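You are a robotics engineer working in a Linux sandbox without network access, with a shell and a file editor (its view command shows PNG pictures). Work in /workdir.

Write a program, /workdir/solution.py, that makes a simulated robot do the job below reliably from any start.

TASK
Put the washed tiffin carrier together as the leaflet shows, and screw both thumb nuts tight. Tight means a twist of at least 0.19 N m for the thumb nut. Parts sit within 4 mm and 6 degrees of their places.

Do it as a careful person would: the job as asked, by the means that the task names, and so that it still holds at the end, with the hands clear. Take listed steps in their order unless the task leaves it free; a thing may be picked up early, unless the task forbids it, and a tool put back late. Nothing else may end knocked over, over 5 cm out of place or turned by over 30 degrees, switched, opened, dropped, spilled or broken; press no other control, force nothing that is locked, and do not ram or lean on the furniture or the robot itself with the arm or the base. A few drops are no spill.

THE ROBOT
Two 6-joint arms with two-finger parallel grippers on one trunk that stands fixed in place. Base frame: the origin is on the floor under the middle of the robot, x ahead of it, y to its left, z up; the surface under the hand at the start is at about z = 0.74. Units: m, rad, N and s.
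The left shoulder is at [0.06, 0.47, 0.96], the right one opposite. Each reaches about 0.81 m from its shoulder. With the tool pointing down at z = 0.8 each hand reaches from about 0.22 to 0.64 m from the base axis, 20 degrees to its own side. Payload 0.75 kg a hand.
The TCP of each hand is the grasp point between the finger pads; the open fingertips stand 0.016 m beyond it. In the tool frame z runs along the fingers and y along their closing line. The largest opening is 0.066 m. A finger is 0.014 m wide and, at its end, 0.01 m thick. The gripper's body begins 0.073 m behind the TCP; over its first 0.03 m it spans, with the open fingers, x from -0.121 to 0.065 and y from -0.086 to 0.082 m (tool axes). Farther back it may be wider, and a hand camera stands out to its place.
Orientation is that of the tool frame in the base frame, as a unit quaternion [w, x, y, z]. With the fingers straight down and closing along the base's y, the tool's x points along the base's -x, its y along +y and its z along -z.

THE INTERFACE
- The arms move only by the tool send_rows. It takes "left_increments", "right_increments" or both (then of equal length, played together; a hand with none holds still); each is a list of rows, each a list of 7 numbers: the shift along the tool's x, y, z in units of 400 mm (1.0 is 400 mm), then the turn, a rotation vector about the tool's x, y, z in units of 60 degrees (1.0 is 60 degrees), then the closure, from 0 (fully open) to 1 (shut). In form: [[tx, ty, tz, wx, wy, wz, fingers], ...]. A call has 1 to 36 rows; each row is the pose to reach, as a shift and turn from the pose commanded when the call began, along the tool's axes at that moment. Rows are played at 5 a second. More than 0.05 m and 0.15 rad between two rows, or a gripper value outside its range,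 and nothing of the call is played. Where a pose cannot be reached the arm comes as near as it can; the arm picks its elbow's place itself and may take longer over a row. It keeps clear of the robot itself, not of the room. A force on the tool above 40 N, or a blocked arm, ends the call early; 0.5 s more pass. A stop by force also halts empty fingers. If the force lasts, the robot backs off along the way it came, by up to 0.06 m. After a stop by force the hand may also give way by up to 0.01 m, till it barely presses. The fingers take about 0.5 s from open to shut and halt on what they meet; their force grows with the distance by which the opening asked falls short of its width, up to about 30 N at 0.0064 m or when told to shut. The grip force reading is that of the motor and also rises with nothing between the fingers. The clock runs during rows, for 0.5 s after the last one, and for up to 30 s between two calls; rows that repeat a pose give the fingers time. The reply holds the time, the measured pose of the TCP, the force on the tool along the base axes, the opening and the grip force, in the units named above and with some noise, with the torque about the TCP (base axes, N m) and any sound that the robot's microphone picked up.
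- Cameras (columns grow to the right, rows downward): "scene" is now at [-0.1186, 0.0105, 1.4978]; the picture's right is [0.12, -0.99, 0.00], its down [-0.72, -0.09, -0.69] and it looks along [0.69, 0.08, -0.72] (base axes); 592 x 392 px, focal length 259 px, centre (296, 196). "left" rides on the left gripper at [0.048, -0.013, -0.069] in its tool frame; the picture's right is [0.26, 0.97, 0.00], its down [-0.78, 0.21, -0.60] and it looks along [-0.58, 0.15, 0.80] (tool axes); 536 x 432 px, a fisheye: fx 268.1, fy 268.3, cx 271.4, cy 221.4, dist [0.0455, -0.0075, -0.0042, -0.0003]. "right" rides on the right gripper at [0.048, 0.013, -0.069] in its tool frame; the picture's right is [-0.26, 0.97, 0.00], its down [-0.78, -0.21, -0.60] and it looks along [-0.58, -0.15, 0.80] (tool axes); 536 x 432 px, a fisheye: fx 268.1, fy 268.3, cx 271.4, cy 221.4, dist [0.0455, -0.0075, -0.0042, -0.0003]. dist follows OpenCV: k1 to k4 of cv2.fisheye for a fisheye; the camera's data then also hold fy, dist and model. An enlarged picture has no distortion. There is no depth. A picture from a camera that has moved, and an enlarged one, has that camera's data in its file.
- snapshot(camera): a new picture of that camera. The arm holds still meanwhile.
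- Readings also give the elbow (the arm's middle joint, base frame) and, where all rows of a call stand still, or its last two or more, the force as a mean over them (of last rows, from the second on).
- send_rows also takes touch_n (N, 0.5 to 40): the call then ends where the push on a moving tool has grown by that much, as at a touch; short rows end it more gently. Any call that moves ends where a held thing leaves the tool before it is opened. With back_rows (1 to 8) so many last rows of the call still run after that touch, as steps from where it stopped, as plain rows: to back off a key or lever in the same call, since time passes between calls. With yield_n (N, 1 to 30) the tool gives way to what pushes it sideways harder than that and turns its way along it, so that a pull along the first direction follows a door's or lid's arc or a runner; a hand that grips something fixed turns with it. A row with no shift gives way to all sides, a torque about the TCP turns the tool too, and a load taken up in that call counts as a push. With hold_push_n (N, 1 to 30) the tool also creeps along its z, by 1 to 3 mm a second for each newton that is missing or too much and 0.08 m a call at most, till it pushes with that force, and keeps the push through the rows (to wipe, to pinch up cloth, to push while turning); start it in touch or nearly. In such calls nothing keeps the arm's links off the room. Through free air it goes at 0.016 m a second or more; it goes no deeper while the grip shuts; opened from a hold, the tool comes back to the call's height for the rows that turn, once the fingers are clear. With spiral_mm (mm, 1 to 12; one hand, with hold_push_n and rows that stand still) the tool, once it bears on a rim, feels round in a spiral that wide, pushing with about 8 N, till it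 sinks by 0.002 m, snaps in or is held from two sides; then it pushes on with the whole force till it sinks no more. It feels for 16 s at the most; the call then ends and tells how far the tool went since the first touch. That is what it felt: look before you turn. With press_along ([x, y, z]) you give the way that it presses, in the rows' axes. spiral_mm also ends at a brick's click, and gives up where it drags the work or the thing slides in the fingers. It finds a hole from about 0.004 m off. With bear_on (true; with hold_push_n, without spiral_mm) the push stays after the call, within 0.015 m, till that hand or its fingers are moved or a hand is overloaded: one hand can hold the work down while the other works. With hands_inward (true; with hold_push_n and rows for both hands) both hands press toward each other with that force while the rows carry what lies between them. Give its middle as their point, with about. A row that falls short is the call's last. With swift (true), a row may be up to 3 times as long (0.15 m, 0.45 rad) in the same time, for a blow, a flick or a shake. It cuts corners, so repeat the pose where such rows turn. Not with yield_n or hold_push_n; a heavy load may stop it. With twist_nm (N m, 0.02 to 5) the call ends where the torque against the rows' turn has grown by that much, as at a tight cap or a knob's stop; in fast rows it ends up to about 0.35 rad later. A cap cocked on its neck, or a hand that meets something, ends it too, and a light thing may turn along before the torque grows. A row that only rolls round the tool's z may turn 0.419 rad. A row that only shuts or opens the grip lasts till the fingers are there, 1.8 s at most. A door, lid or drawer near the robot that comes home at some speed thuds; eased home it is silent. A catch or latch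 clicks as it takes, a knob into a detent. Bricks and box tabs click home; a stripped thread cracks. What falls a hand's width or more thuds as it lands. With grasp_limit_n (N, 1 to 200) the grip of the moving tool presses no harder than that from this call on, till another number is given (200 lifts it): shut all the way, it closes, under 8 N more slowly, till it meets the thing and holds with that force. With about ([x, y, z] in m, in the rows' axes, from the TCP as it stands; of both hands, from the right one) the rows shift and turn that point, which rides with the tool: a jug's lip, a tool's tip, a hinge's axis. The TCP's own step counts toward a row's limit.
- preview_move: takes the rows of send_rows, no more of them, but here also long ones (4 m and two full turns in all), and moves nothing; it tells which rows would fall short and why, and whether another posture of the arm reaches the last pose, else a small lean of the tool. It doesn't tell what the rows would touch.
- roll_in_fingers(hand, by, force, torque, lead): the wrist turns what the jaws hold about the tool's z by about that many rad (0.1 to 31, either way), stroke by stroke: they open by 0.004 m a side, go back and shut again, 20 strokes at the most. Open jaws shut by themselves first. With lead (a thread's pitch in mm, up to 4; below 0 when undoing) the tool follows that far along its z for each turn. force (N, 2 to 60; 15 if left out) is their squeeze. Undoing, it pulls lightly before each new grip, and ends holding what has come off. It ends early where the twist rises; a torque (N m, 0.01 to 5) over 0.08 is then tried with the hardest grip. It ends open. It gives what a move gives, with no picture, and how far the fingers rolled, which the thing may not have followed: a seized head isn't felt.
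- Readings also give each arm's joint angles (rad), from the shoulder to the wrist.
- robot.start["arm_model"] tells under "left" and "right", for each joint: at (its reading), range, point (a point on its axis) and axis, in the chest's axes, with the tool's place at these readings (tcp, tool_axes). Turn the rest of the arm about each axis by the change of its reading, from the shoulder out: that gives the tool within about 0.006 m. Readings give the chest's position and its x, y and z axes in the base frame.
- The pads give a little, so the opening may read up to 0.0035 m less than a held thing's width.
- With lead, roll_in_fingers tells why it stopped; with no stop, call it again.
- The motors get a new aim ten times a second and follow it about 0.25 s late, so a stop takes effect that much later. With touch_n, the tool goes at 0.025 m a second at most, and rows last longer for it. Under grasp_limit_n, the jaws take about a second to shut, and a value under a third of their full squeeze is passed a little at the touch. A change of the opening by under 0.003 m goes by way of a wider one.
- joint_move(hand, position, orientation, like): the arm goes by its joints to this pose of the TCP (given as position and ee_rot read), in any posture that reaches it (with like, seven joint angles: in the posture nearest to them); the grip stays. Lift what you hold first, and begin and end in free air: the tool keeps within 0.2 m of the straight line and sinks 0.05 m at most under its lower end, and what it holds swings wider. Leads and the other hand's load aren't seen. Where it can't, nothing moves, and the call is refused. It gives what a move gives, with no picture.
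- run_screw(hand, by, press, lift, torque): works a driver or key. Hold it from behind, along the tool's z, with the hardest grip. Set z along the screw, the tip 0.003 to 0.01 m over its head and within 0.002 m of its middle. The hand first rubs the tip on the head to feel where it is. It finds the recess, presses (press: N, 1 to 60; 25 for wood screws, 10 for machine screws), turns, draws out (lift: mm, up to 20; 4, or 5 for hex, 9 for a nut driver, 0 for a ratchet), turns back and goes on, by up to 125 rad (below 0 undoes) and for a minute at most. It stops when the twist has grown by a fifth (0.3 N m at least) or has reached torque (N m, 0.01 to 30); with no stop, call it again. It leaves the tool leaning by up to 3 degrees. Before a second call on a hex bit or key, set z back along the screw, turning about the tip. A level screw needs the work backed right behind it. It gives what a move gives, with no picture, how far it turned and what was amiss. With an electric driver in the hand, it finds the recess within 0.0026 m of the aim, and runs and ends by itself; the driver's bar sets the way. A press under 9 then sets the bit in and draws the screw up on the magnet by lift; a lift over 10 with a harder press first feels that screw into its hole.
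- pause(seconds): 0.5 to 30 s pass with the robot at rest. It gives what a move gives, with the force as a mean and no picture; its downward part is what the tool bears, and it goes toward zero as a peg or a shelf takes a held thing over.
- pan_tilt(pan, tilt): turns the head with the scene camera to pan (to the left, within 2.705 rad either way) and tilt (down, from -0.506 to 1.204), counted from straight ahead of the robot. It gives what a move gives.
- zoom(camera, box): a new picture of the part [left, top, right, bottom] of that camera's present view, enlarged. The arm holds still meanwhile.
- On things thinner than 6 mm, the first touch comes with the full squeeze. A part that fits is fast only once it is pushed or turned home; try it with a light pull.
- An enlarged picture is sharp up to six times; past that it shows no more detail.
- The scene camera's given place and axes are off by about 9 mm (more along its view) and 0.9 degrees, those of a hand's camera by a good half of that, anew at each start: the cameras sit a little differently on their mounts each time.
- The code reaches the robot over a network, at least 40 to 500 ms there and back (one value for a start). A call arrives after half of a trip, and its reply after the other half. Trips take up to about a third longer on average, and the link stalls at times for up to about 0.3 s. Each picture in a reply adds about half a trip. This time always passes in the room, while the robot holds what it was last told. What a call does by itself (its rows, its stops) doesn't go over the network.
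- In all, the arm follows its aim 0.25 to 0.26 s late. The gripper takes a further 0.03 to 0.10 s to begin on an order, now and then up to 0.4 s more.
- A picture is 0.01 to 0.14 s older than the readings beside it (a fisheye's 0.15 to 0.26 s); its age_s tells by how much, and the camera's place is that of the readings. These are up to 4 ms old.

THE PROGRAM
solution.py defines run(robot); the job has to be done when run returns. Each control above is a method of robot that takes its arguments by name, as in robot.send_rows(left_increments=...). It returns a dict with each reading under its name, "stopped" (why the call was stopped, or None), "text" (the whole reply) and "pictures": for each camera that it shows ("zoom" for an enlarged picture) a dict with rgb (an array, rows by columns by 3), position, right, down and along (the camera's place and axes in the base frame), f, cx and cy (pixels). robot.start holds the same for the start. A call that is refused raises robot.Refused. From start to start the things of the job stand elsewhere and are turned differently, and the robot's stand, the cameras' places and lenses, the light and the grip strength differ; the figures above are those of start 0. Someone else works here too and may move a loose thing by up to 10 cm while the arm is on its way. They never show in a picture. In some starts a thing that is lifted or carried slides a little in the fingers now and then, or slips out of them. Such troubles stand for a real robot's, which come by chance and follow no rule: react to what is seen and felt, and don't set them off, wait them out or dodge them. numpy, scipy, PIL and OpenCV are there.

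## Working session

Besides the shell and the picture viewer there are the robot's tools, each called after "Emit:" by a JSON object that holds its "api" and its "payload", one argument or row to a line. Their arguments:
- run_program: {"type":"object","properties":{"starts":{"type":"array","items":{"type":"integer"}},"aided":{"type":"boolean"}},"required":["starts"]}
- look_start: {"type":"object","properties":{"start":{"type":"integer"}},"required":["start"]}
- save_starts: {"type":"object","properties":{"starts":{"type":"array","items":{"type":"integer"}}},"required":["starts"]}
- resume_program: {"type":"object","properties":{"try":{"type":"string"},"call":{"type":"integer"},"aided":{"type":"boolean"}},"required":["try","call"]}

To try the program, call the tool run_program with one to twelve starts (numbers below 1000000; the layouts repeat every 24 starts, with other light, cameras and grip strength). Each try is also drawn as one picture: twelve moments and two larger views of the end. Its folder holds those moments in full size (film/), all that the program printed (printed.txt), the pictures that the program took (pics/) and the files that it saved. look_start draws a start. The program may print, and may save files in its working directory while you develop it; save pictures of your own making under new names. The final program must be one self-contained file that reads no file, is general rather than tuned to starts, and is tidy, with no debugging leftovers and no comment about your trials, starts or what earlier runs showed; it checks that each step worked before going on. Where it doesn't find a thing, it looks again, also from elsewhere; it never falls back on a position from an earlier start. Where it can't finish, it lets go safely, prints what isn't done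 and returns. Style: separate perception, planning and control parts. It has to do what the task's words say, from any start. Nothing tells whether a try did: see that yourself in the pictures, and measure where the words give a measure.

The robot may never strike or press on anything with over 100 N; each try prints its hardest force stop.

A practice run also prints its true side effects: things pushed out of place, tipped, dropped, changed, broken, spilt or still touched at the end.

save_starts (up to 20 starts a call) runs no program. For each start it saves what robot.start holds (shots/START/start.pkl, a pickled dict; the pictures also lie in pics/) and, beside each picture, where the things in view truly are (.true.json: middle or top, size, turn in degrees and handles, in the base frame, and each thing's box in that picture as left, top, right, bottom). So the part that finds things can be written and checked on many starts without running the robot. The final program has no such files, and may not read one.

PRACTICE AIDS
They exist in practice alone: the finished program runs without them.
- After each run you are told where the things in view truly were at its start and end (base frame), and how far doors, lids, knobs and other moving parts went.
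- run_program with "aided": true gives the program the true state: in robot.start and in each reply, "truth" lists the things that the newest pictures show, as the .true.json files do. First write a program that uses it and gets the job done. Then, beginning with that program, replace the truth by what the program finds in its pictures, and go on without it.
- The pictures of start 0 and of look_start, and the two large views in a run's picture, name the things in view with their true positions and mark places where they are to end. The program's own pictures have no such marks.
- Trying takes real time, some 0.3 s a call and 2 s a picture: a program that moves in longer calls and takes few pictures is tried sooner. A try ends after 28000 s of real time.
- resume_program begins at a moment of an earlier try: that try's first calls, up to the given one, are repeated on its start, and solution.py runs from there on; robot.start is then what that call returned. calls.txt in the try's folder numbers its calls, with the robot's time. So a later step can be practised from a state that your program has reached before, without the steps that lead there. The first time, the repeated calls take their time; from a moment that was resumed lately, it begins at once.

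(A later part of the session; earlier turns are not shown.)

```bash
cd /workdir; cat dev/p3_parts.py; cat dev/p5_arm.py
```

```text
from p2_vision import *  #DEV

# ======================================================================================
# Perception 2: the shapes of the carrier's parts, of the furniture and of the hands.
# A part's frame lies in the middle of its underside, with x through its two holes.
# ======================================================================================

ROD_X, ROD_TOP, BASE_TOP = 74.1 * MM, 181 * MM, 5 * MM
RIM_TOP, LUG_LOW, LUG_TOP, TIN_PITCH = 54.3 * MM, 40 * MM, 43.9 * MM, 50 * MM
LID_TOP, KNOB_TOP = 9 * MM, 32 * MM
FOOT_TOP, BAR_Z = 3 * MM, 61.7 * MM
NUT_TOP, NUT_MIDDLE, NUT_RADIUS, NUT_GRIP = 17 * MM, 11.5 * MM, 12.7 * MM, 23 * MM
THREAD_START, THREAD_PITCH = 175 * MM, 1 * MM
BOARD_SIZE = np.array([0.36, 0.66, 0.01])
TABLE_TOP, TRUNK_FRONT, TRUNK_TOP = 0.74, 0.15, 0.89
LEAFLET_FACE = np.array([(-0.0965, 0.21, 0.009), (-0.0965, -0.21, 0.009), (0.056, -0.21, 0.265), (0.056, 0.21, 0.265)])
FINGER_TIP, WIDEST = 17 * MM, 66 * MM


def mm(*values):
    return np.array(values, float) * MM


def base_shape():
    shape = Shape()
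    shape.circle(EZ * BASE_TOP, 63.9 * MM)
    shape.cylinder((0, 0), 63.4 * MM, 0, 4.7 * MM)
    return shape


def frame_shape():
    shape = base_shape()
    for k in (1, -1):
        rod = EX * k * ROD_X
        shape.path([mm(k * 64, 11, 5), mm(k * 84, 11, 5), mm(k * 84, -11, 5), mm(k * 64, -11, 5)])
        shape.limb(rod + mm(0, 0, 8), rod + mm(0, 0, 164), 2.65 * MM)
        shape.limb(rod + mm(0, 0, 166), rod + mm(0, 0, 180), 3.0 * MM, weight=3)
        shape.circle(rod + EZ * ROD_TOP, 2.3 * MM, weight=2)
        shape.cylinder(rod[:2], 2.4 * MM, 0, ROD_TOP - 0.5 * MM)
        shape.box(mm(k * 64, -10.6, 0), mm(k * 83.6, 10.6, 4.6))
    return shape


def lugs_shape():
    shape = Shape()
    for k in (1, -1):
        lug = EX * k * ROD_X
        for face in (lug + EZ * LUG_LOW, lug + EZ * LUG_TOP):
            shape.circle(face, 4.5 * MM, weight=3)
            shape.circle(face, 9 * MM, weight=3, arc=np.arccos(k) + np.array([-2.4, 2.4]))
        shape.cylinder(lug[:2], 8.6 * MM, LUG_LOW + 0.4 * MM, LUG_TOP - 0.4 * MM, bore=4.9 * MM)
    return shape


def tin_shape():
    shape = lugs_shape()
    shape.circle(EZ * RIM_TOP, 57.05 * MM, shade=-1)
    shape.circle(EZ * RIM_TOP, 60.85 * MM, shade=1, weight=0.5)
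    shape.limb(mm(0, 0, 8), mm(0, 0, 40), 60.25 * MM)
    for z in (19.3, 25.3):
        for k in (1, -1):
            shape.circle(mm(0, 0, z - 1.3 * k), 60.25 * MM, shade=k, weight=0.5, side=EZ)
    shape.cylinder((0, 0), 58.8 * MM, 3 * MM, 53.5 * MM, lid=False)
    return shape


def lid_shape():
    shape = Shape()
    shape.circle(EZ * LID_TOP, 61 * MM, shade=-1)
    for z in (18, 30.3):
        shape.circle(mm(0, 0, z), 11.85 * MM, shade=CONTOUR, weight=2)
    shape.limb(mm(0, 0, 18), mm(0, 0, 30), 11.85 * MM, shade=1, weight=2)
    shape.cylinder((0, 0), 11.4 * MM, LID_TOP, 30 * MM)
    shape.cylinder((0, 0), 60.5 * MM, 5.5 * MM, LID_TOP - 0.4 * MM)
    return shape


def handle_shape():
    shape = Shape()
    for k in (1, -1):
        shape.path([mm(k * 38, 13, 3), mm(k * 86, 13, 3), mm(k * 86, -13, 3), mm(k * 38, -13, 3)])
        shape.circle(EX * k * ROD_X + EZ * FOOT_TOP, 4.05 * MM, weight=2)
        shape.path([mm(k * 36.5, 13, 4), mm(k * 36.5, 13, 72), mm(k * 36.5, -13, 72), mm(k * 36.5, -13, 4)], weight=0.6)
        shape.path([mm(k * 34.2, 13, 4), mm(k * 34.2, 13, 72), mm(k * 34.2, -13, 72), mm(k * 34.2, -13, 4)], weight=0.6)
        shape.box(mm(k * 34.5, -12.7, 0), mm(k * 36.2, 12.7, 71.7))
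        shape.box(mm(k * 36.2, -12.7, 0), mm(k * 85.7, 12.7, 2.7))
    shape.limb(mm(-33, 0, 0) + EZ * BAR_Z, mm(33, 0, 0) + EZ * BAR_Z, 7.7 * MM, shade=1, weight=2)
    shape.hull([mm(x, 7.3 * np.cos(a), 7.3 * np.sin(a)) + EZ * BAR_Z for x in (34, -34) for a in np.arange(12) * 30 * DEG])
    return shape


def nut_shape():
    shape = Shape(spacing=0.6 * MM, mesh=4 * MM)
    for z in (5.5, 16.7):
        shape.circle(mm(0, 0, z), NUT_RADIUS, shade=CONTOUR)
    shape.limb(mm(0, 0, 6), mm(0, 0, 16), NUT_RADIUS + 0.2 * MM, shade=1)
    shape.circle(EZ * NUT_TOP, 3.3 * MM, weight=3)
    shape.circle(mm(0, 0, 0), 3.3 * MM)
    shape.circle(mm(0, 0, 0.2), 7.5 * MM, shade=CONTOUR)
    shape.limb(mm(0, 0, 0.5), mm(0, 0, 5), 7.5 * MM, shade=1)
    shape.cylinder((0, 0), 12.2 * MM, 5.8 * MM, 16.6 * MM)
    shape.cylinder((0, 0), 7.1 * MM, 0.4 * MM, 5.8 * MM)
    return shape


def board_shape():
    """The board's frame lies in the middle of its top."""
    shape = Shape(spacing=3 * MM, mesh=0.1)
    shape.path([BOARD_SIZE * (x, y, 0) / 2 for x, y in ((1, 1), (-1, 1), (-1, -1), (1, -1), (1, 1))])
    shape.box(BOARD_SIZE * (-0.49, -0.49, -1), BOARD_SIZE * (0.49, 0.49, -0.1))
    return shape


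def leaflet_shape():
    shape = Shape(spacing=3 * MM, mesh=20 * MM)
    middle = LEAFLET_FACE.mean(0)
    for a, b in zip(LEAFLET_FACE, np.roll(LEAFLET_FACE, 1, 0)):
        shape.line(a, b, side=unit(middle - (a + b) / 2), shade=1)
    inset = LEAFLET_FACE * (1, 0.99, 0.99) + mm(2, 0, 0)
    shape.hull(np.r_[inset, [mm(x, y, 0) for x in (-94, 96) for y in (208, -208)]])
    return shape


def trunk_shape():
    shape = Shape(spacing=3 * MM, mesh=20 * MM)
    shape.line((TRUNK_FRONT, -0.35, TRUNK_TOP), (TRUNK_FRONT, 0.35, TRUNK_TOP))
    shape.box((0.08, -0.56, 0.72), (TRUNK_FRONT, 0.56, TRUNK_TOP))
    return shape


class Kind:
    """A sort of part. Its rests are the poses in which it lies still on a level spot at the origin,
    each with the turn after which it looks the same again (0 if it is round). It is sought by its mark."""

    def __init__(self, name, mass, shape, *rests, mark=None):
        self.name, self.mass, self.shape, self.rests, self.mark = name, mass, shape, rests, mark or shape
        self.round = not rests[0][1]

    def stances(self, step, spin=False):
        """The rests at all the turns that look different; with spin, a round rest is turned too."""
        return np.concatenate([about_z(np.arange(0, (period or (2 * np.pi if spin else step)) - 1e-6, step)) @ rest
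                               for rest, period in self.rests])


def on_side(angle, height, shift):
    return pose((0, shift, height), rot(EX * angle))


FRAME = Kind("frame", 0.35, frame_shape(), (pose(), np.pi), mark=base_shape())
TIN = Kind("tin", 0.12, tin_shape(), (pose(), np.pi))
LUGS = lugs_shape()
LID = Kind("lid", 0.06, lid_shape(), (pose(), 0))
HANDLE = Kind("handle", 0.06, handle_shape(), (pose(), np.pi), (on_side(90 * DEG, 13 * MM, 30 * MM), 2 * np.pi))
NUT = Kind("nut", 0.01, nut_shape(), (pose(), 0), (on_side(45 * DEG, 5.3 * MM, 8 * MM), 2 * np.pi),
           (on_side(90 * DEG, NUT_RADIUS, 11 * MM), 2 * np.pi), (on_side(180 * DEG, NUT_TOP, 0), 0))


@lru_cache(None)
def finger_edges(opening_mm):
    """The fingers' outline as the camera on the same hand sees it."""
    shape = Shape()
    tip_out, tip_in, root_out, root_in = mm(6.35, 2, 17.15), mm(-3.4, -0.1, 17.15), mm(14.4, 19.75, -23), mm(-25.2, 6, -43)
    for k in (1, -1):
        on = lambda p: (p + mm(0, opening_mm / 2, 0)) * (1, k, 1)
        shape.line(on(tip_out), on(0.1 * tip_out + 0.9 * root_out), side=k * EY, shade=1)
        shape.line(on(tip_in), on(root_in), side=-k * EY, shade=1)
        shape.line(on(tip_out * (1, 0, 1)), on(tip_in), side=-k * EY, shade=1)
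    return shape


@lru_cache(None)
def hand_shape(opening_mm, side, camera=True):
    """The gripper in the tool frame; side is +1 for the left hand and -1 for the right one."""
    shape = Shape(mesh=12 * MM)
    finger = [(7, -0.5, 18), (-4.5, -0.5, 18), (7, 3, 18), (-4.5, 3, 18), (17, 22, -28), (-20, 22, -28),
              (-31, 4, -55), (-31, 30, -55), (22, 4, -50), (22, 28, -50), (-31, 4, -74), (-31, 30, -74), (18, 30, -74)]
    for k in (1, -1):
        shape.hull([mm(x, k * (y + opening_mm / 2), z) for x, y, z in finger])
    shape.box(mm(-36, -86, -100), mm(26, 86, -73))
    shape.box(mm(-40, -38, -150), mm(34, 38, -100))
    shape.box(mm(-121, -22, -140), mm(-36, 22, -73))
    shape.box(mm(-26, -34, -225), mm(26, 34, -150))
    if camera:
        shape.box(mm(26, -13 * side - 15, -100), mm(66, -13 * side + 15, -64))
    return shape


def link_shape():
    """The upper arm or the forearm, along z from the elbow."""
    shape = Shape(mesh=25 * MM)
    shape.cylinder((0, 0), 0.042, -0.03, 0.32)
    return shape


LINK = link_shape()
from p3_parts import *  #DEV
from p4_linkage import *  #DEV
from scipy.spatial.distance import cdist

# ======================================================================================
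# Control 1: one arm. It learns from its camera where its tool truly is, and leads its
# soft joints by as much as weight and friction hold them back.
# ======================================================================================


class Trouble(Exception):
    """A step did not work out."""


class Resistance(Trouble):
    """A turn was ended by the twist at which it was to stop."""


class Link:
    """The robot's controls, with the newest readings."""

    def __init__(self, robot):
        self.robot, self.readings = robot, dict(robot.start)

    def call(self, control, **arguments):
        try:
            reply = getattr(self.robot, control)(**arguments)
        except self.robot.Refused as refusal:
            raise Trouble(f"{control} was refused: {refusal}")
        self.readings.update(reply)
        self.calls = getattr(self, 'calls', 0) + 1  #DEV
        return reply


class ReadingError:
    """The nudge from the tool's read pose to its true one, as a Gaussian process over the postures."""

    DEVIATIONS = np.r_[[1.2 * DEG] * 3, [2.5 * DEG] * 3,           # offsets of the joints
                       0.15 * DEG, 0.15 * DEG, 1.5 * DEG,          # their give under weight, per N m
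                       0.01, 0.01, 0.004, 0.2 * DEG, 0.2 * DEG, DEG,   # offset of the scene camera's frame
                       [MM] * 3, [0.3 * DEG] * 3]                  # error left in the hand camera's mount
    LOCAL = np.diag(np.r_[[1.2 * MM] * 3, [0.3 * DEG] * 3] ** 2)

    def __init__(self, linkage):
        self.linkage = linkage
        self.postures, self.rows, self.errors, self.noises = [], [], [], []
        self.load = 0.0
        self.weights = np.zeros(len(self.DEVIATIONS))

    def features(self, q):
        jacobian, tool = self.linkage.jacobian(q), self.linkage.tool(q)
        rigid = np.tile(np.eye(6), q.shape[:-1] + (1, 1))
        rigid[..., :3, 3:] = np.swapaxes(cross(np.eye(3), tool[..., None, :3, 3]), -1, -2)
        own = np.zeros_like(rigid)
        own[..., :3, :3] = own[..., 3:, 3:] = tool[..., :3, :3]
        give = (jacobian * self.linkage.weight(q, self.load)[..., None, :])[..., [1, 2, 4]]
        return np.concatenate([jacobian, give, rigid, own], -1) * self.DEVIATIONS

    def _kinship(self, postures):
        return np.exp(-cdist(postures, self.postures) / 0.6)

    def _local(self, postures):
        return np.kron(self._kinship(postures), self.LOCAL)

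    def learn(self, q, error, noise):
        self.postures.append(q), self.rows.extend(self.features(q)), self.errors.extend(error), self.noises.append(noise)
        rows = np.array(self.rows)
        self._inverse = np.linalg.inv(rows @ rows.T + self._local(np.array(self.postures)) + block_diag(*self.noises))
        self._pulls = self._inverse @ self.errors
        self.weights = rows.T @ self._pulls

    def at(self, q):
        """The expected nudge for each of the postures."""
        nudge = self.features(q) @ self.weights
        if self.postures:
            nudge += (self._kinship(q.reshape(-1, 6)) @ self._pulls.reshape(-1, 6) @ self.LOCAL).reshape(q.shape)
        return nudge

    def covariance(self, q):
        rows = self.features(q)
        prior = rows @ rows.T + self.LOCAL
        if not self.postures:
            return prior
        between = rows @ np.array(self.rows).T + self._local(q[None])
        return prior - between @ self._inverse @ between.T


class Arm:
    SAG = np.array([0, 2.9, 3.0, 11, 10, 0]) * 1e-3                # rad per N m of weight
    FRICTION = np.array([5.2, 3.0, 3.0, 2.5, 2.2, 4.8]) * 1e-3     # rad
    LOAD_FRICTION = np.array([0, 1.4, 1.6, 2.5, 0, 0]) * 1e-3      # rad per N m of weight

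    def __init__(self, link, name):
        self.link, self.name, self.side = link, name, 1 if name == "left" else -1
        self.linkage = Linkage(link.readings["arm_model"][name], link.readings["chest position"])
        self.error = ReadingError(self.linkage)
        self.given_mount = self.mount = inverse(self.reading) @ View(link.readings["pictures"][name]).given
        self.command, self.closure = None, 0.0      # the command is None while it is not known
        self.held, self.in_hand = None, None

    @property
    def reading(self):
        w, x, y, z = self.link.readings[self.name + "_ee_rot"]
        return pose(self.link.readings[self.name + "_position"], Rotation.from_quat([x, y, z, w]).as_matrix())

    @property
    def opening(self):
        return max(0.0, self.link.readings[self.name + "_gripper_width"])

    twist = property(lambda self: -float(self.reading[:3, 2] @ self.link.readings[self.name + "_wrist_torque"]))  #DEV
    @property
    def joints(self):
        return self.linkage.joints(self.reading)

    @property
    def pose(self):
        return self.pose_at(self.joints)

    def pose_at(self, q):
        """Where the tool truly is at these joint readings."""
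        return nudged(self.linkage.tool(q), self.error.at(q))

    def joints_for(self, goal):
        """The joint readings at which the tool truly is at the goal."""
        q = self.linkage.joints(goal)
        for _ in range(2):
            q = self.linkage.joints(nudged(goal, -self.error.at(q)))
        return q

    def hand(self, opening=None):
        return hand_shape(round((self.opening if opening is None else opening) / MM), self.side)

    def solids(self, q=None, opening=None):
        """The hand, the forearm and the upper arm in the present posture, or in any number of others."""
        q = np.atleast_2d(self.joints if q is None else q)
        elbow, wrist, _, axes = self.linkage.chain(q)
        links = [pose(elbow, axes_from(axes[:, 1], unit(end - elbow))) for end in (wrist, self.linkage.shoulder)]
        return [Node(place, self.hand(opening)) for place in self.pose_at(q)] + [Node(place, LINK) for place in np.concatenate(links)]

    def trunk_room(self, q, opening=None):
        """How far the hand stays outside the zone round the trunk, which the robot keeps it out of by its readings."""
        tools = self.linkage.tool(q)
        x, _, z = np.moveaxis(tools[..., :3, :3] @ self.hand(opening).skin.T + tools[..., :3, 3:], -2, 0)
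        return np.hypot(np.maximum(x - TRUNK_FRONT, 0), np.maximum(z - TRUNK_TOP, 0)).min() - 10 * MM

    def fix_command(self):
        """Makes the commanded pose known exactly, by commanding outright the one that holds the arm where it is."""
        q = self.joints
        self.command = self.linkage.tool(q + self.SAG * self.linkage.weight(q, self.error.load))
        x, y, z, w = Rotation.from_matrix(self.command[:3, :3]).as_quat().tolist()
        self.link.call("joint_move", hand=self.name, position=self.command[:3, 3].tolist(), orientation=[w, x, y, z],
                       like=list(self.link.readings[self.name + "_joint angles"]))

    def play(self, commands, closures=None, **options):
        """Sends the poses as rows, with the present closure unless one is given for each."""
        closures = np.full(len(commands), self.closure) if closures is None else np.array(closures, float)
        for chunk in np.array_split(np.arange(len(commands)), 1 + (len(commands) - 1) // 36):
            relative = inverse(self.command) @ commands[chunk]
            rows = np.c_[relative[:, :3, 3] / 0.4, rotvec(relative) / (60 * DEG), closures[chunk]]
            self.command = None
            reply = self.link.call("send_rows", **{self.name + "_increments": rows.tolist()}, **options)
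            self.closure = closures[chunk[-1]]
            if self.held:
                self.held.pose = self.pose @ self.in_hand
            if hindrance := reply["stopped"] or next((key for key in reply if "out of reach" in key), None):
                raise (Resistance if "torque grew" in hindrance else Trouble)(f"the {self.name} arm was stopped: {hindrance}")
            self.command = commands[chunk[-1]]

    def follow(self, path, speed=0.16, **options):
        """Runs from the present posture through the postures of the path, and eases in at its end."""
        path = np.r_[self.joints[None], path]
        path = resampled(path, np.abs(np.diff(path, axis=0)).max(1) / 0.02)
        tools = self.linkage.tool(path)
        steps = difference(tools[1:], tools[:-1])
        lengths = np.maximum(np.linalg.norm(steps[:, :3], axis=1) / (0.2 * speed), np.linalg.norm(steps[:, 3:], axis=1) / 0.11)
        rows = resampled(path, lengths, ease=True)[1:]
        moves = np.diff(np.r_[path[:1], rows], axis=0)
        sliding = np.sign(moves) * (np.abs(rows - path[0]).max(0) > 0.0008)
        rows, sliding = np.r_[rows, rows[-1:], rows[-1:]], np.r_[sliding, sliding[-1:], np.zeros((1, 6))]
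        weight = self.linkage.weight(rows, self.error.load)
        leads = self.SAG * weight + sliding * (self.FRICTION + self.LOAD_FRICTION * np.abs(weight))
        self.play(self.linkage.tool(rows + leads), **options)

    def straight(self, start, goal):
        """The postures along a straight line between two poses."""
        step = difference(goal, start)
        count = int(max(norm(step[:3]) / 0.01, norm(step[3:]) / 0.1)) + 1
        return self.joints_for(nudged(start, np.outer(np.arange(1, count + 1) / count, step)))

    def move(self, *goals, speed=0.06):
        path = np.concatenate([self.straight(*leg) for leg in zip((self.pose,) + goals, goals)])
        if self.linkage.room(path).min() < 0:
            raise Trouble(f"the {self.name} arm cannot reach that far")
        self.follow(path, speed)

    def grip(self, opening, **options):
        self.closure = float(np.clip(1 - opening / WIDEST, 0, 1))
        self.play(np.array([self.command] * 2), **options)

    def feel_for_hole(self):
        """Presses what the hand holds straight down and feels round till it sinks."""
        self.link.call("send_rows", **{self.name + "_increments": [[0, 0, 0, 0, 0, 0, self.closure]] * 4},
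                       hold_push_n=4, spiral_mm=4, press_along=(-self.command[2, :3]).tolist())
        self.fix_command()
        self.held.pose = self.pose @ self.in_hand

    def hold(self, part):
        """Notes that the hand now carries the part, or nothing."""
        self.error.load = part.kind.mass if part else 0.0
        self.held, self.in_hand = part, part and inverse(self.pose) @ part.pose


def resampled(path, lengths, ease=False):
    """Points along a path whose legs have these lengths, at most one unit apart."""
    along = np.r_[0, np.cumsum(lengths + 1e-9)]
    if ease:
        count = int(along[-1]) + 4
        pace = np.minimum(1, np.minimum(0.45 * np.arange(1, count + 1), 0.3 * np.arange(count, 0, -1) - 0.15))
        marks = np.r_[0, np.cumsum(pace)] / pace.sum() * along[-1]
    else:
        marks = np.union1d(along, np.arange(along[-1]))
    return np.stack([np.interp(marks, along, values) for values in path.T], 1)
```

View /workdir/runs/041_start173/film.png

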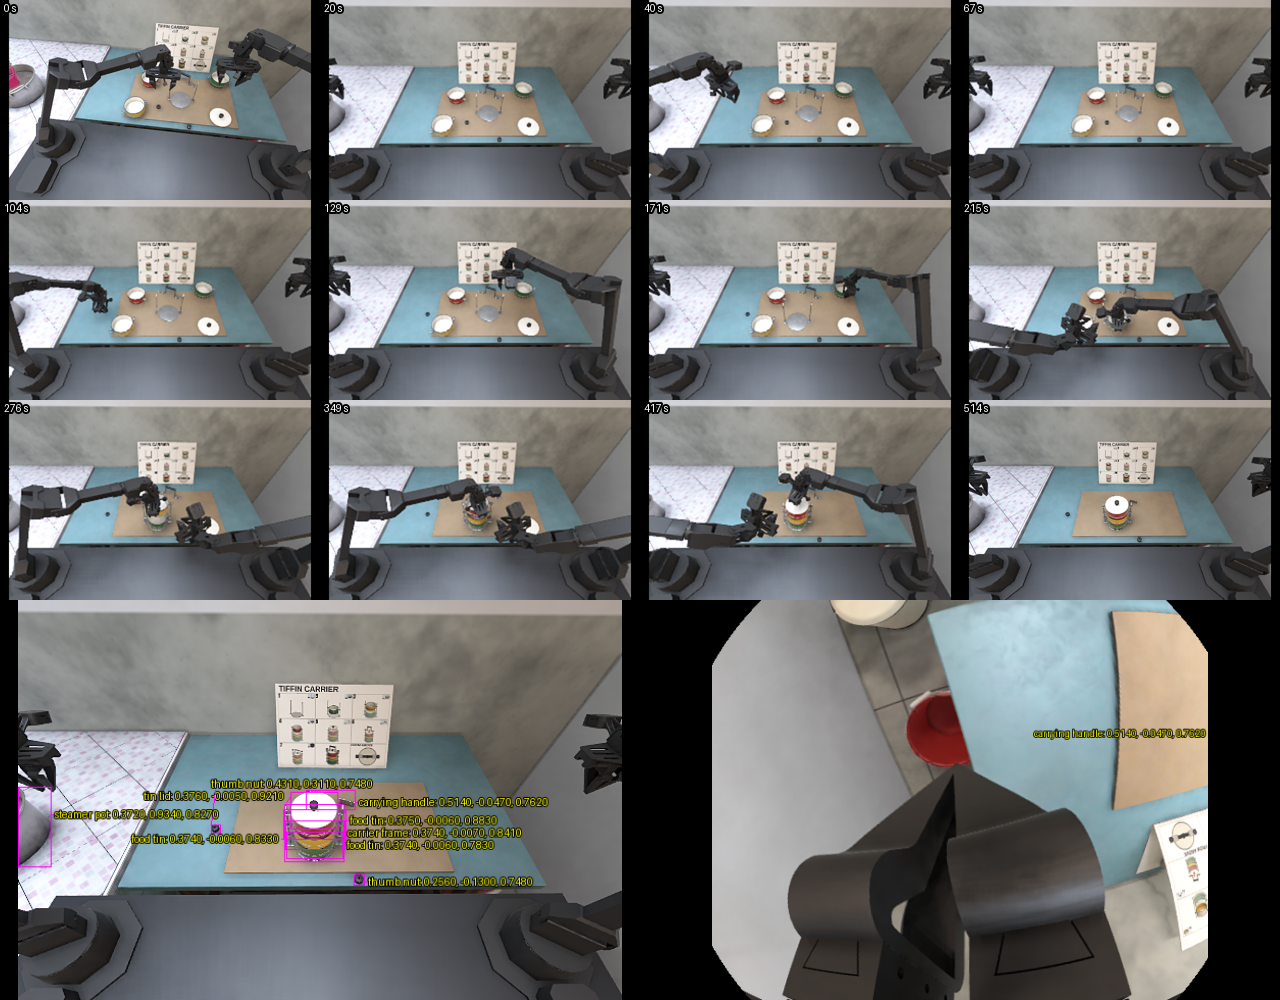

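```bash
cd /workdir; cat dev/p7_eyes.py
```

```text
from p5_arm import *  #DEV
from p6_scene import *  #DEV

# ======================================================================================
# Perception 4: taking pictures, and keeping the scene and the arms' true places up to date.
# ======================================================================================

import devtools as DEV  #DEV
GOOD_FIT = 0.58         # the least support of a part that is there
FINEST = 2400           # pixels per metre beyond which flutes and chamfers show that the shapes leave out


class Eyes:
    def __init__(self, link, scene, arms):
        self.link, self.scene, self.arms = link, scene, arms
        self.whole = None

    def _with_arms(self, view, *left_out):
        view.screens = view.screens + [node for arm in self.arms if arm not in left_out for node in arm.solids()]
        return view

    def _snapshot(self, name, camera=None):
        return View(self.link.call("snapshot", camera=name)["pictures"][name], camera, name)

    def face_table(self, pan):
        self.link.call("pan_tilt", pan=pan, tilt=0.85)
        self.whole = self._snapshot("scene")

    def _zoom(self, camera, box):
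        return self.link.call("zoom", camera=camera, box=[float(edge) for edge in box])["pictures"]["zoom"]

    def close_up(self, things, wide=None, finest=np.inf):
        """An enlarged picture of the things, from the head or from the hand that took the wide picture.

        It is shrunk again where it would show more pixels per metre than finest.
        """
        wide = wide or self.whole
        pixels = wide.project(np.concatenate([apply(thing.pose, thing.shape.skin) for thing in things]))
        half = wide.size / 2 * np.clip(((np.ptp(pixels, axis=0) * 1.1 + 14) / wide.size).max(), 1 / 6 if wide is self.whole else 1 / 3, 1)
        middle = np.clip((pixels.min(0) + pixels.max(0)) / 2, half, wide.size - half)
        picture = self._zoom(wide.name, np.r_[middle - half, middle + half])
        view = View(shrunk(picture, finest * norm(things[0].pose[:3, 3] - wide.eye) / picture["f"]), wide.camera)
        view.screens = wide.screens
        return self._with_arms(view) if wide is self.whole else view

    def overview(self):
        """Two enlarged pictures side by side, which together show the table."""
        width, height = self.whole.size / 3
        bottom = np.clip(self.whole.project(apply(self.scene.trunk.pose, (TRUNK_FRONT, 0, TRUNK_TOP)))[1] + 4, height, 3 * height)
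        boxes = [np.array([left, bottom - height, left + width, bottom]) for left in (0.5 * width, 1.5 * width)]
        tiles = [self._zoom("scene", box) for box in boxes]
        gains = [self.whole.rgb[top:low, left:right].mean((0, 1)) / tile["rgb"].mean((0, 1))
                 for tile, (left, top, right, low) in zip(tiles, np.round(boxes).astype(int))]
        joined = np.hstack([tile["rgb"] * gain for tile, gain in zip(tiles, gains)])
        return self._with_arms(View(dict(tiles[0], rgb=joined), self.whole.camera))

    def find_furniture(self, overview):
        """Finds the board, sets the scene camera level by it and by the parts on it, and finds the leaflet."""
        scene, board, leaflet = self.scene, self.scene.board, self.scene.leaflet
        large = [*scene.tins, scene.lid, scene.frame]
        board.pose = rough_board(self.whole)
        place_trunk(self.whole, scene.trunk)
        best_step([self.whole], [board], board, grid(*[span(0.03, 0.005)] * 2, 0, 0, 0, span(12 * DEG, DEG)), 2, [scene.trunk])
        self.level_camera(overview, [], (12, 8, 5, 3, 2))
        self.search(overview, large, scene.work_area())
        self.level_camera(overview, [part for part in large if part.pose is not None and scene.board_margin(part.pose[:3, 3]) > 0.02],
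                          (8, 5, 3, 2))
        spots = spots_between((0.6, -0.5), (1.0, 0.5), 0.1) + EZ * TABLE_TOP
        stances = about_z(span(12 * DEG, 3 * DEG))
        leaflet.pose = shifted(*sweep(self.whole, leaflet.shape, stances, spots, 0.1, 2)[0][1:])
        adjust([self.whole], [leaflet], {leaflet: spread((0.05, 0.05, MM), (0.003, 0.003, 0.1))}, reaches=(5, 3, 2))
        return min(support([overview], board, scene.solids())[0], support([self.whole], leaflet, [])[0])

    def level_camera(self, view, parts, reaches):
        """Moves the scene camera till the board, and these parts on it, lie flat at the board's height."""
        things, trunk = [self.scene.board, *parts], self.scene.trunk
        beliefs = {thing: spread((0.05, 0.05, 1e-4), (1e-4, 1e-4, 0.1)) for thing in things}
        flat = {thing: upright(*thing.pose[:2, 3], TABLE_TOP + BOARD_SIZE[2], yaw_of(thing.pose)) for thing in things}
        fringe = Rider(view.camera, inverse(view.camera.pose) @ shifted(trunk.pose, EX * 5 * MM), trunk.shape)
        adjust([view], things, {**beliefs, view.camera: spread(0.009, DEG)}, [fringe], reaches, {**flat, view.camera: view.given})
        place_trunk(self.whole, trunk)

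    def search(self, view, parts, area):
        """Looks for the parts in one picture, and checks each likely place in a close-up."""
        scene, wide = self.scene, view if view.name else None
        last_seen = {part: part.pose[:3, 3] for part in parts if part.pose is not None}
        for part in parts:
            part.pose = None
        for screen in scene.solids() + view.screens:
            view.blank(screen, SLACK)
        for kind in dict.fromkeys(part.kind for part in parts):
            wanted, found = [part for part in parts if part.kind is kind], Part(kind)
            for found.pose in likely_places(scene, view, kind, area, scene.solids(), len(wanted) + 3):
                if not (wanted and scene.has_room(found)):
                    continue
                near = self.close_up([found], wide, FINEST)
                fit = settle(scene, [near], found, scene.solids())
                print(f'  {kind.name} sweep 0.00 fit {fit:.2f}', found.pose[:3, 3].round(3), round(tilt_of(found.pose) / DEG))  #DEV
                DEV.show(near, [found], scene.solids(), 'found')  #DEV
                if fit > GOOD_FIT and scene.over_table(apply(found.pose, found.shape.skin.mean(0))):
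                    found.colour = wall_colour(near, found, scene.solids()) if kind is TIN else None
                    unmoved = [part for part in wanted if part in last_seen and norm(last_seen[part] - found.pose[:3, 3]) < 0.03]
                    part = min(unmoved or wanted, key=lambda part: hue_gap(part, found))
                    part.pose, part.colour = found.pose, found.colour if part.seat is None else part.colour
                    wanted.remove(part)
                    view.blank(part, SLACK)

    def hand_view(self, arm):
        """A picture from the hand, with its camera placed as the arm believes."""
        view = self._snapshot(arm.name, Node(arm.pose @ arm.mount))
        own_hand = hand_shape(round(arm.opening / MM), arm.side, camera=False)
        view.screens.append(Rider(view.camera, inverse(arm.mount), own_hand))
        return self._with_arms(view, arm)

    def examine(self, arm, part):
        """Places a part as the hand before it sees it, seeking round about if need be; tells whether it was found."""
        spot = part.pose[:2, 3]
        found = self.observe([arm], [part])[0] > GOOD_FIT
        if part.kind is NUT:
            near = self.close_up([part], self.hand_view(arm), FINEST)
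            fit = settle(self.scene, [near], part, self.scene.solids(part))
            DEV.log('nut', '%.2f' % fit, part.pose[:3, 3].round(3), part.pose[:3, 2].round(2)); DEV.truth('nut', near=part.pose); DEV.show(near, [part], [], 'nut')  #DEV
            found = fit > GOOD_FIT
        if not found:
            self.search(self.hand_view(arm), [part], (spot - 0.13, spot + 0.13))
        return part.pose is not None

    def find_stack(self, overview):
        """Follows the frame, with the parts that sit in it, to where it now stands, and notes those that have gone."""
        scene = self.scene
        top = [part for part in [*scene.tins, scene.handle] if part.seated][-1]
        stack, known = [scene.frame] + [part for part in scene.parts if part.seated], scene.frame.pose
        for reach in (0.01, 0.13):
            spot = known[:3, 3]
            stances = nudged(pose(EZ * top.seat[2, 3], scene.frame.pose[:3, :3]), grid(0, 0, 0, 0, 0, span(6 * reach, 6 * DEG)))
            spots = spots_between(spot[:2] - reach, spot[:2] + reach, 0.1) + EZ * spot[2]
            for _, stance, spot in sweep(overview, top.shape, stances, spots, min(0.1, 2 * reach), SLACK)[:1]:
                scene.frame.pose = pose(spot, stance[:3, :3])
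            scene.follow_frame()
            near, ties = self.close_up(stack), {part: Rider(scene.frame, part.seat, part.shape) for part in stack[1:]}
            adjust([near], stack, {scene.frame: scene.resting_belief(scene.frame), **{part: seat_play(part) for part in ties}},
                   scene.solids(), (12, 6, 3, 2), ties)
            fit = support([near], top, scene.solids())[0]
            DEV.show(near, stack, [], 'stack'); DEV.log('stack at', scene.frame.pose[:3, 3].round(3), '%.2f' % fit)  #DEV
            if fit > GOOD_FIT:
                for nut in scene.nuts:
                    if nut.seated and in_sight(near, nut, scene.solids()) and support([near], nut, scene.solids())[0] < 0.45:
                        nut.lose()
                return scene.follow_frame()
            scene.frame.pose = known
        scene.follow_frame()
        for part in scene.sequence()[scene.sequence().index(top):]:
            part.lose()
        raise Trouble(f"the frame was not found with its {top.name} on it")

    def find_on_frame(self, part):
        """Looks whether the part has come to rest on the frame, in its seat or where it was last seen."""
        scene = self.scene
        starts = [scene.frame.pose @ part.seat] + [part.pose] * (part.pose is not None)
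        near = self.close_up([Node(start, part.shape) for start in starts])
        if len(starts) > 1 and part.kind is not NUT:
            refit([near], part, part.belief(8 * MM, 6 * DEG), scene.solids(part))
            starts.append(part.pose)
        best_fit([near], part, starts, lambda part: part.belief(4 * MM, 5 * DEG), scene.solids(part), (12, 6, 3, 2))
        DEV.show(near, [part], scene.solids(part), 'onframe'); DEV.log('on frame', part.name, support([near], part, scene.solids(part)), scene.off_seat(part))  #DEV
        screens = scene.solids(part)
        if clear_support([near], part, screens) > GOOD_FIT + 0.1:
            if part.kind is TIN and not lugs_agree([near], part, screens):
                turn_to_lugs([near], part, screens)
            part.seated = scene.sits_right(part)
        else:
            part.lose()

    def find_on_lid(self, nut):
        """Looks whether the nut has fallen on to the top of the stack."""
        scene, top = self.scene, apply(self.scene.lid.pose, EZ * LID_TOP)
        near, spots = self.close_up([scene.lid]), spots_between(top[:2] - 0.08, top[:2] + 0.08, 0.04) + EZ * top[2]
        plausible = lambda: scene.on_lid(nut) and darkness(near, nut) > 0.3 and in_sight(near, nut, scene.solids(nut))
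        tried, fits = [], [(GOOD_FIT, None)]
        for _, stance, spot in sweep(near, NUT.mark, NUT.stances(45 * DEG), spots, 0.04, 2 * SLACK):
            nut.pose = shifted(stance, spot)
            if len(tried) < 4 and plausible() and all(norm(spot - other) > 0.015 for other in tried):
                tried.append(spot)
                fit = settle(scene, [near], nut, scene.solids(nut))
                DEV.log('on lid', round(fit, 2), apply(inverse(scene.frame.pose), nut.pose[:3, 3]).round(3), round(tilt_of(nut.pose) / DEG), [round(clearance(other, nut) * 1000) for other in scene.solids(nut)]); DEV.show(near, [nut], scene.solids(nut), 'onlid')  #DEV
                if plausible() and all(clearance(other, nut) > -4 * MM for other in scene.solids(nut)):
                    fits.append((fit, nut.pose))
        nut.pose = max(fits, key=lambda entry: entry[0])[1]

    def find_mount(self, arm):
        """Finds where the hand's camera sits, from how it sees the fingers."""
        view = self._snapshot(arm.name, Node(arm.given_mount))
        fingers = Node(pose(), finger_edges(round(arm.opening / MM, 1)))
        best_step([view], [fingers], view.camera, grid(span(0.012, 0.002), span(0.012, 0.002), span(0.015, 0.003), 0, 0, 0), 3)
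        adjust([view], [fingers], {view.camera: spread(0.005, 0.5 * DEG)}, reaches=(6, 3, 2), before={view.camera: arm.given_mount})
        arm.mount = view.camera.pose
        DEV.show(view, [fingers], [], 'mount')  #DEV
        DEV.log('mount', arm.name, DEV.fmt(difference(arm.mount, arm.given_mount)), support([view], fingers, [])[0])  #DEV
        return support([view], fingers, [])[0]

    def observe(self, arms, focus=(), head=False):
        """Fits the hands' cameras and the parts in focus to new pictures, and teaches the arms where they are.

        The parts in focus are left placed just as the first hand sees them. Returns how well each of them fits.
        """
        DEV.dump('observe', arms=arms, focus=focus, head=head)  #DEV
        scene, carried = self.scene, [arm.held for arm in self.arms if arm.held]
        views = [self.hand_view(arm) for arm in arms]
        views += [self.close_up(focus[:1], view) for view in views[1:]] + ([self.close_up(focus)] if head else [])
        standing = [scene.board] + scene.solids(scene.trunk, *carried)
        before = {node: node.pose for node in standing + carried + [view.camera for view in views]}
        beliefs = {node: spread(mm(2, 2, 1), np.array([0.4, 0.4, 1]) * DEG) for node in standing}
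        beliefs.update({part: scene.resting_belief(part, 5 * MM) for part in [scene.frame, *focus] if part in standing})
        for part in scene.parts:
            if part.seated:
                before[part], beliefs[part] = Rider(scene.frame, part.seat, part.shape), seat_play(part)
        for arm, view in zip(arms, views):
            to_camera = lever(view.eye - arm.pose[:3, 3])
            covariance = to_camera @ (2 * arm.error.covariance(arm.joints)) @ to_camera.T
            load = [Rider(view.camera, inverse(arm.mount) @ arm.in_hand, arm.held.shape)] if arm.held else []
            likeliest_step([view], standing, view.camera, covariance, [scene.trunk, *load])
            beliefs[view.camera] = np.linalg.inv(covariance)
            for rider in load:
                before[arm.held], arm.held.pose = rider, rider.pose
        beliefs.update({part: part.belief(3 * MM, 4 * DEG) for part in carried})
        adjust(views, standing + carried, beliefs, [scene.trunk], (6, 3), before)
        for arm in self.arms:
            if part := arm.held:
                as_gripped = part.pose
                refit(views, part, beliefs[part], scene.solids(part), swings(part, arm.pose) if part.kind is FRAME else None)
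                if not is_near(part.pose, as_gripped):
                    before[part] = part.pose
        covariances = adjust(views, standing + carried, beliefs, [scene.trunk], (3, 2)[not carried:], before)
        fits = [support(views, part, scene.solids(part))[0] * (part.kind is not TIN or lugs_agree(views, part, scene.solids(part)))
                for part in focus]
        for view in views: DEV.show(view, standing + carried, [scene.trunk], 'obs')  #DEV
        for arm, view in zip(arms, views):
            seen = [support([view], node, scene.solids(node)) for node in standing]
            borne_out = sum(fit * count for fit, count in seen)
            tool = view.camera.pose @ inverse(arm.mount)
            DEV.log('obs', arm.name, 'surprise', DEV.fmt(difference(tool, arm.pose)), 'fit %.2f of %d' % (borne_out / (1 + sum(c for _, c in seen)), sum(c for _, c in seen)), np.round(fits, 2))  #DEV
            if borne_out > 0.45 * sum(count for _, count in seen) + 20:
                to_tool = lever(tool[:3, 3] - view.eye)
                noise = to_tool @ covariances[view.camera] @ to_tool.T + np.linalg.inv(spread(0.5 * MM, 0.15 * DEG))
                arm.error.learn(arm.joints, difference(tool, arm.reading), noise)
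        as_seen = arms[0].pose @ arms[0].mount @ inverse(views[0].camera.pose) if not carried else pose()
        seen = [part for part, fit in zip(focus, fits) if fit > GOOD_FIT]
        seen += [scene.frame] * any(part.seated for part in seen)
        for node in sorted(standing, key=lambda node: isinstance(before[node], Rider)):
            expected = before[node]
            node.pose = as_seen @ node.pose if node in seen else expected.pose if isinstance(expected, Rider) else expected
        for arm in self.arms:
            arm.hold(arm.held)
        return fits
```

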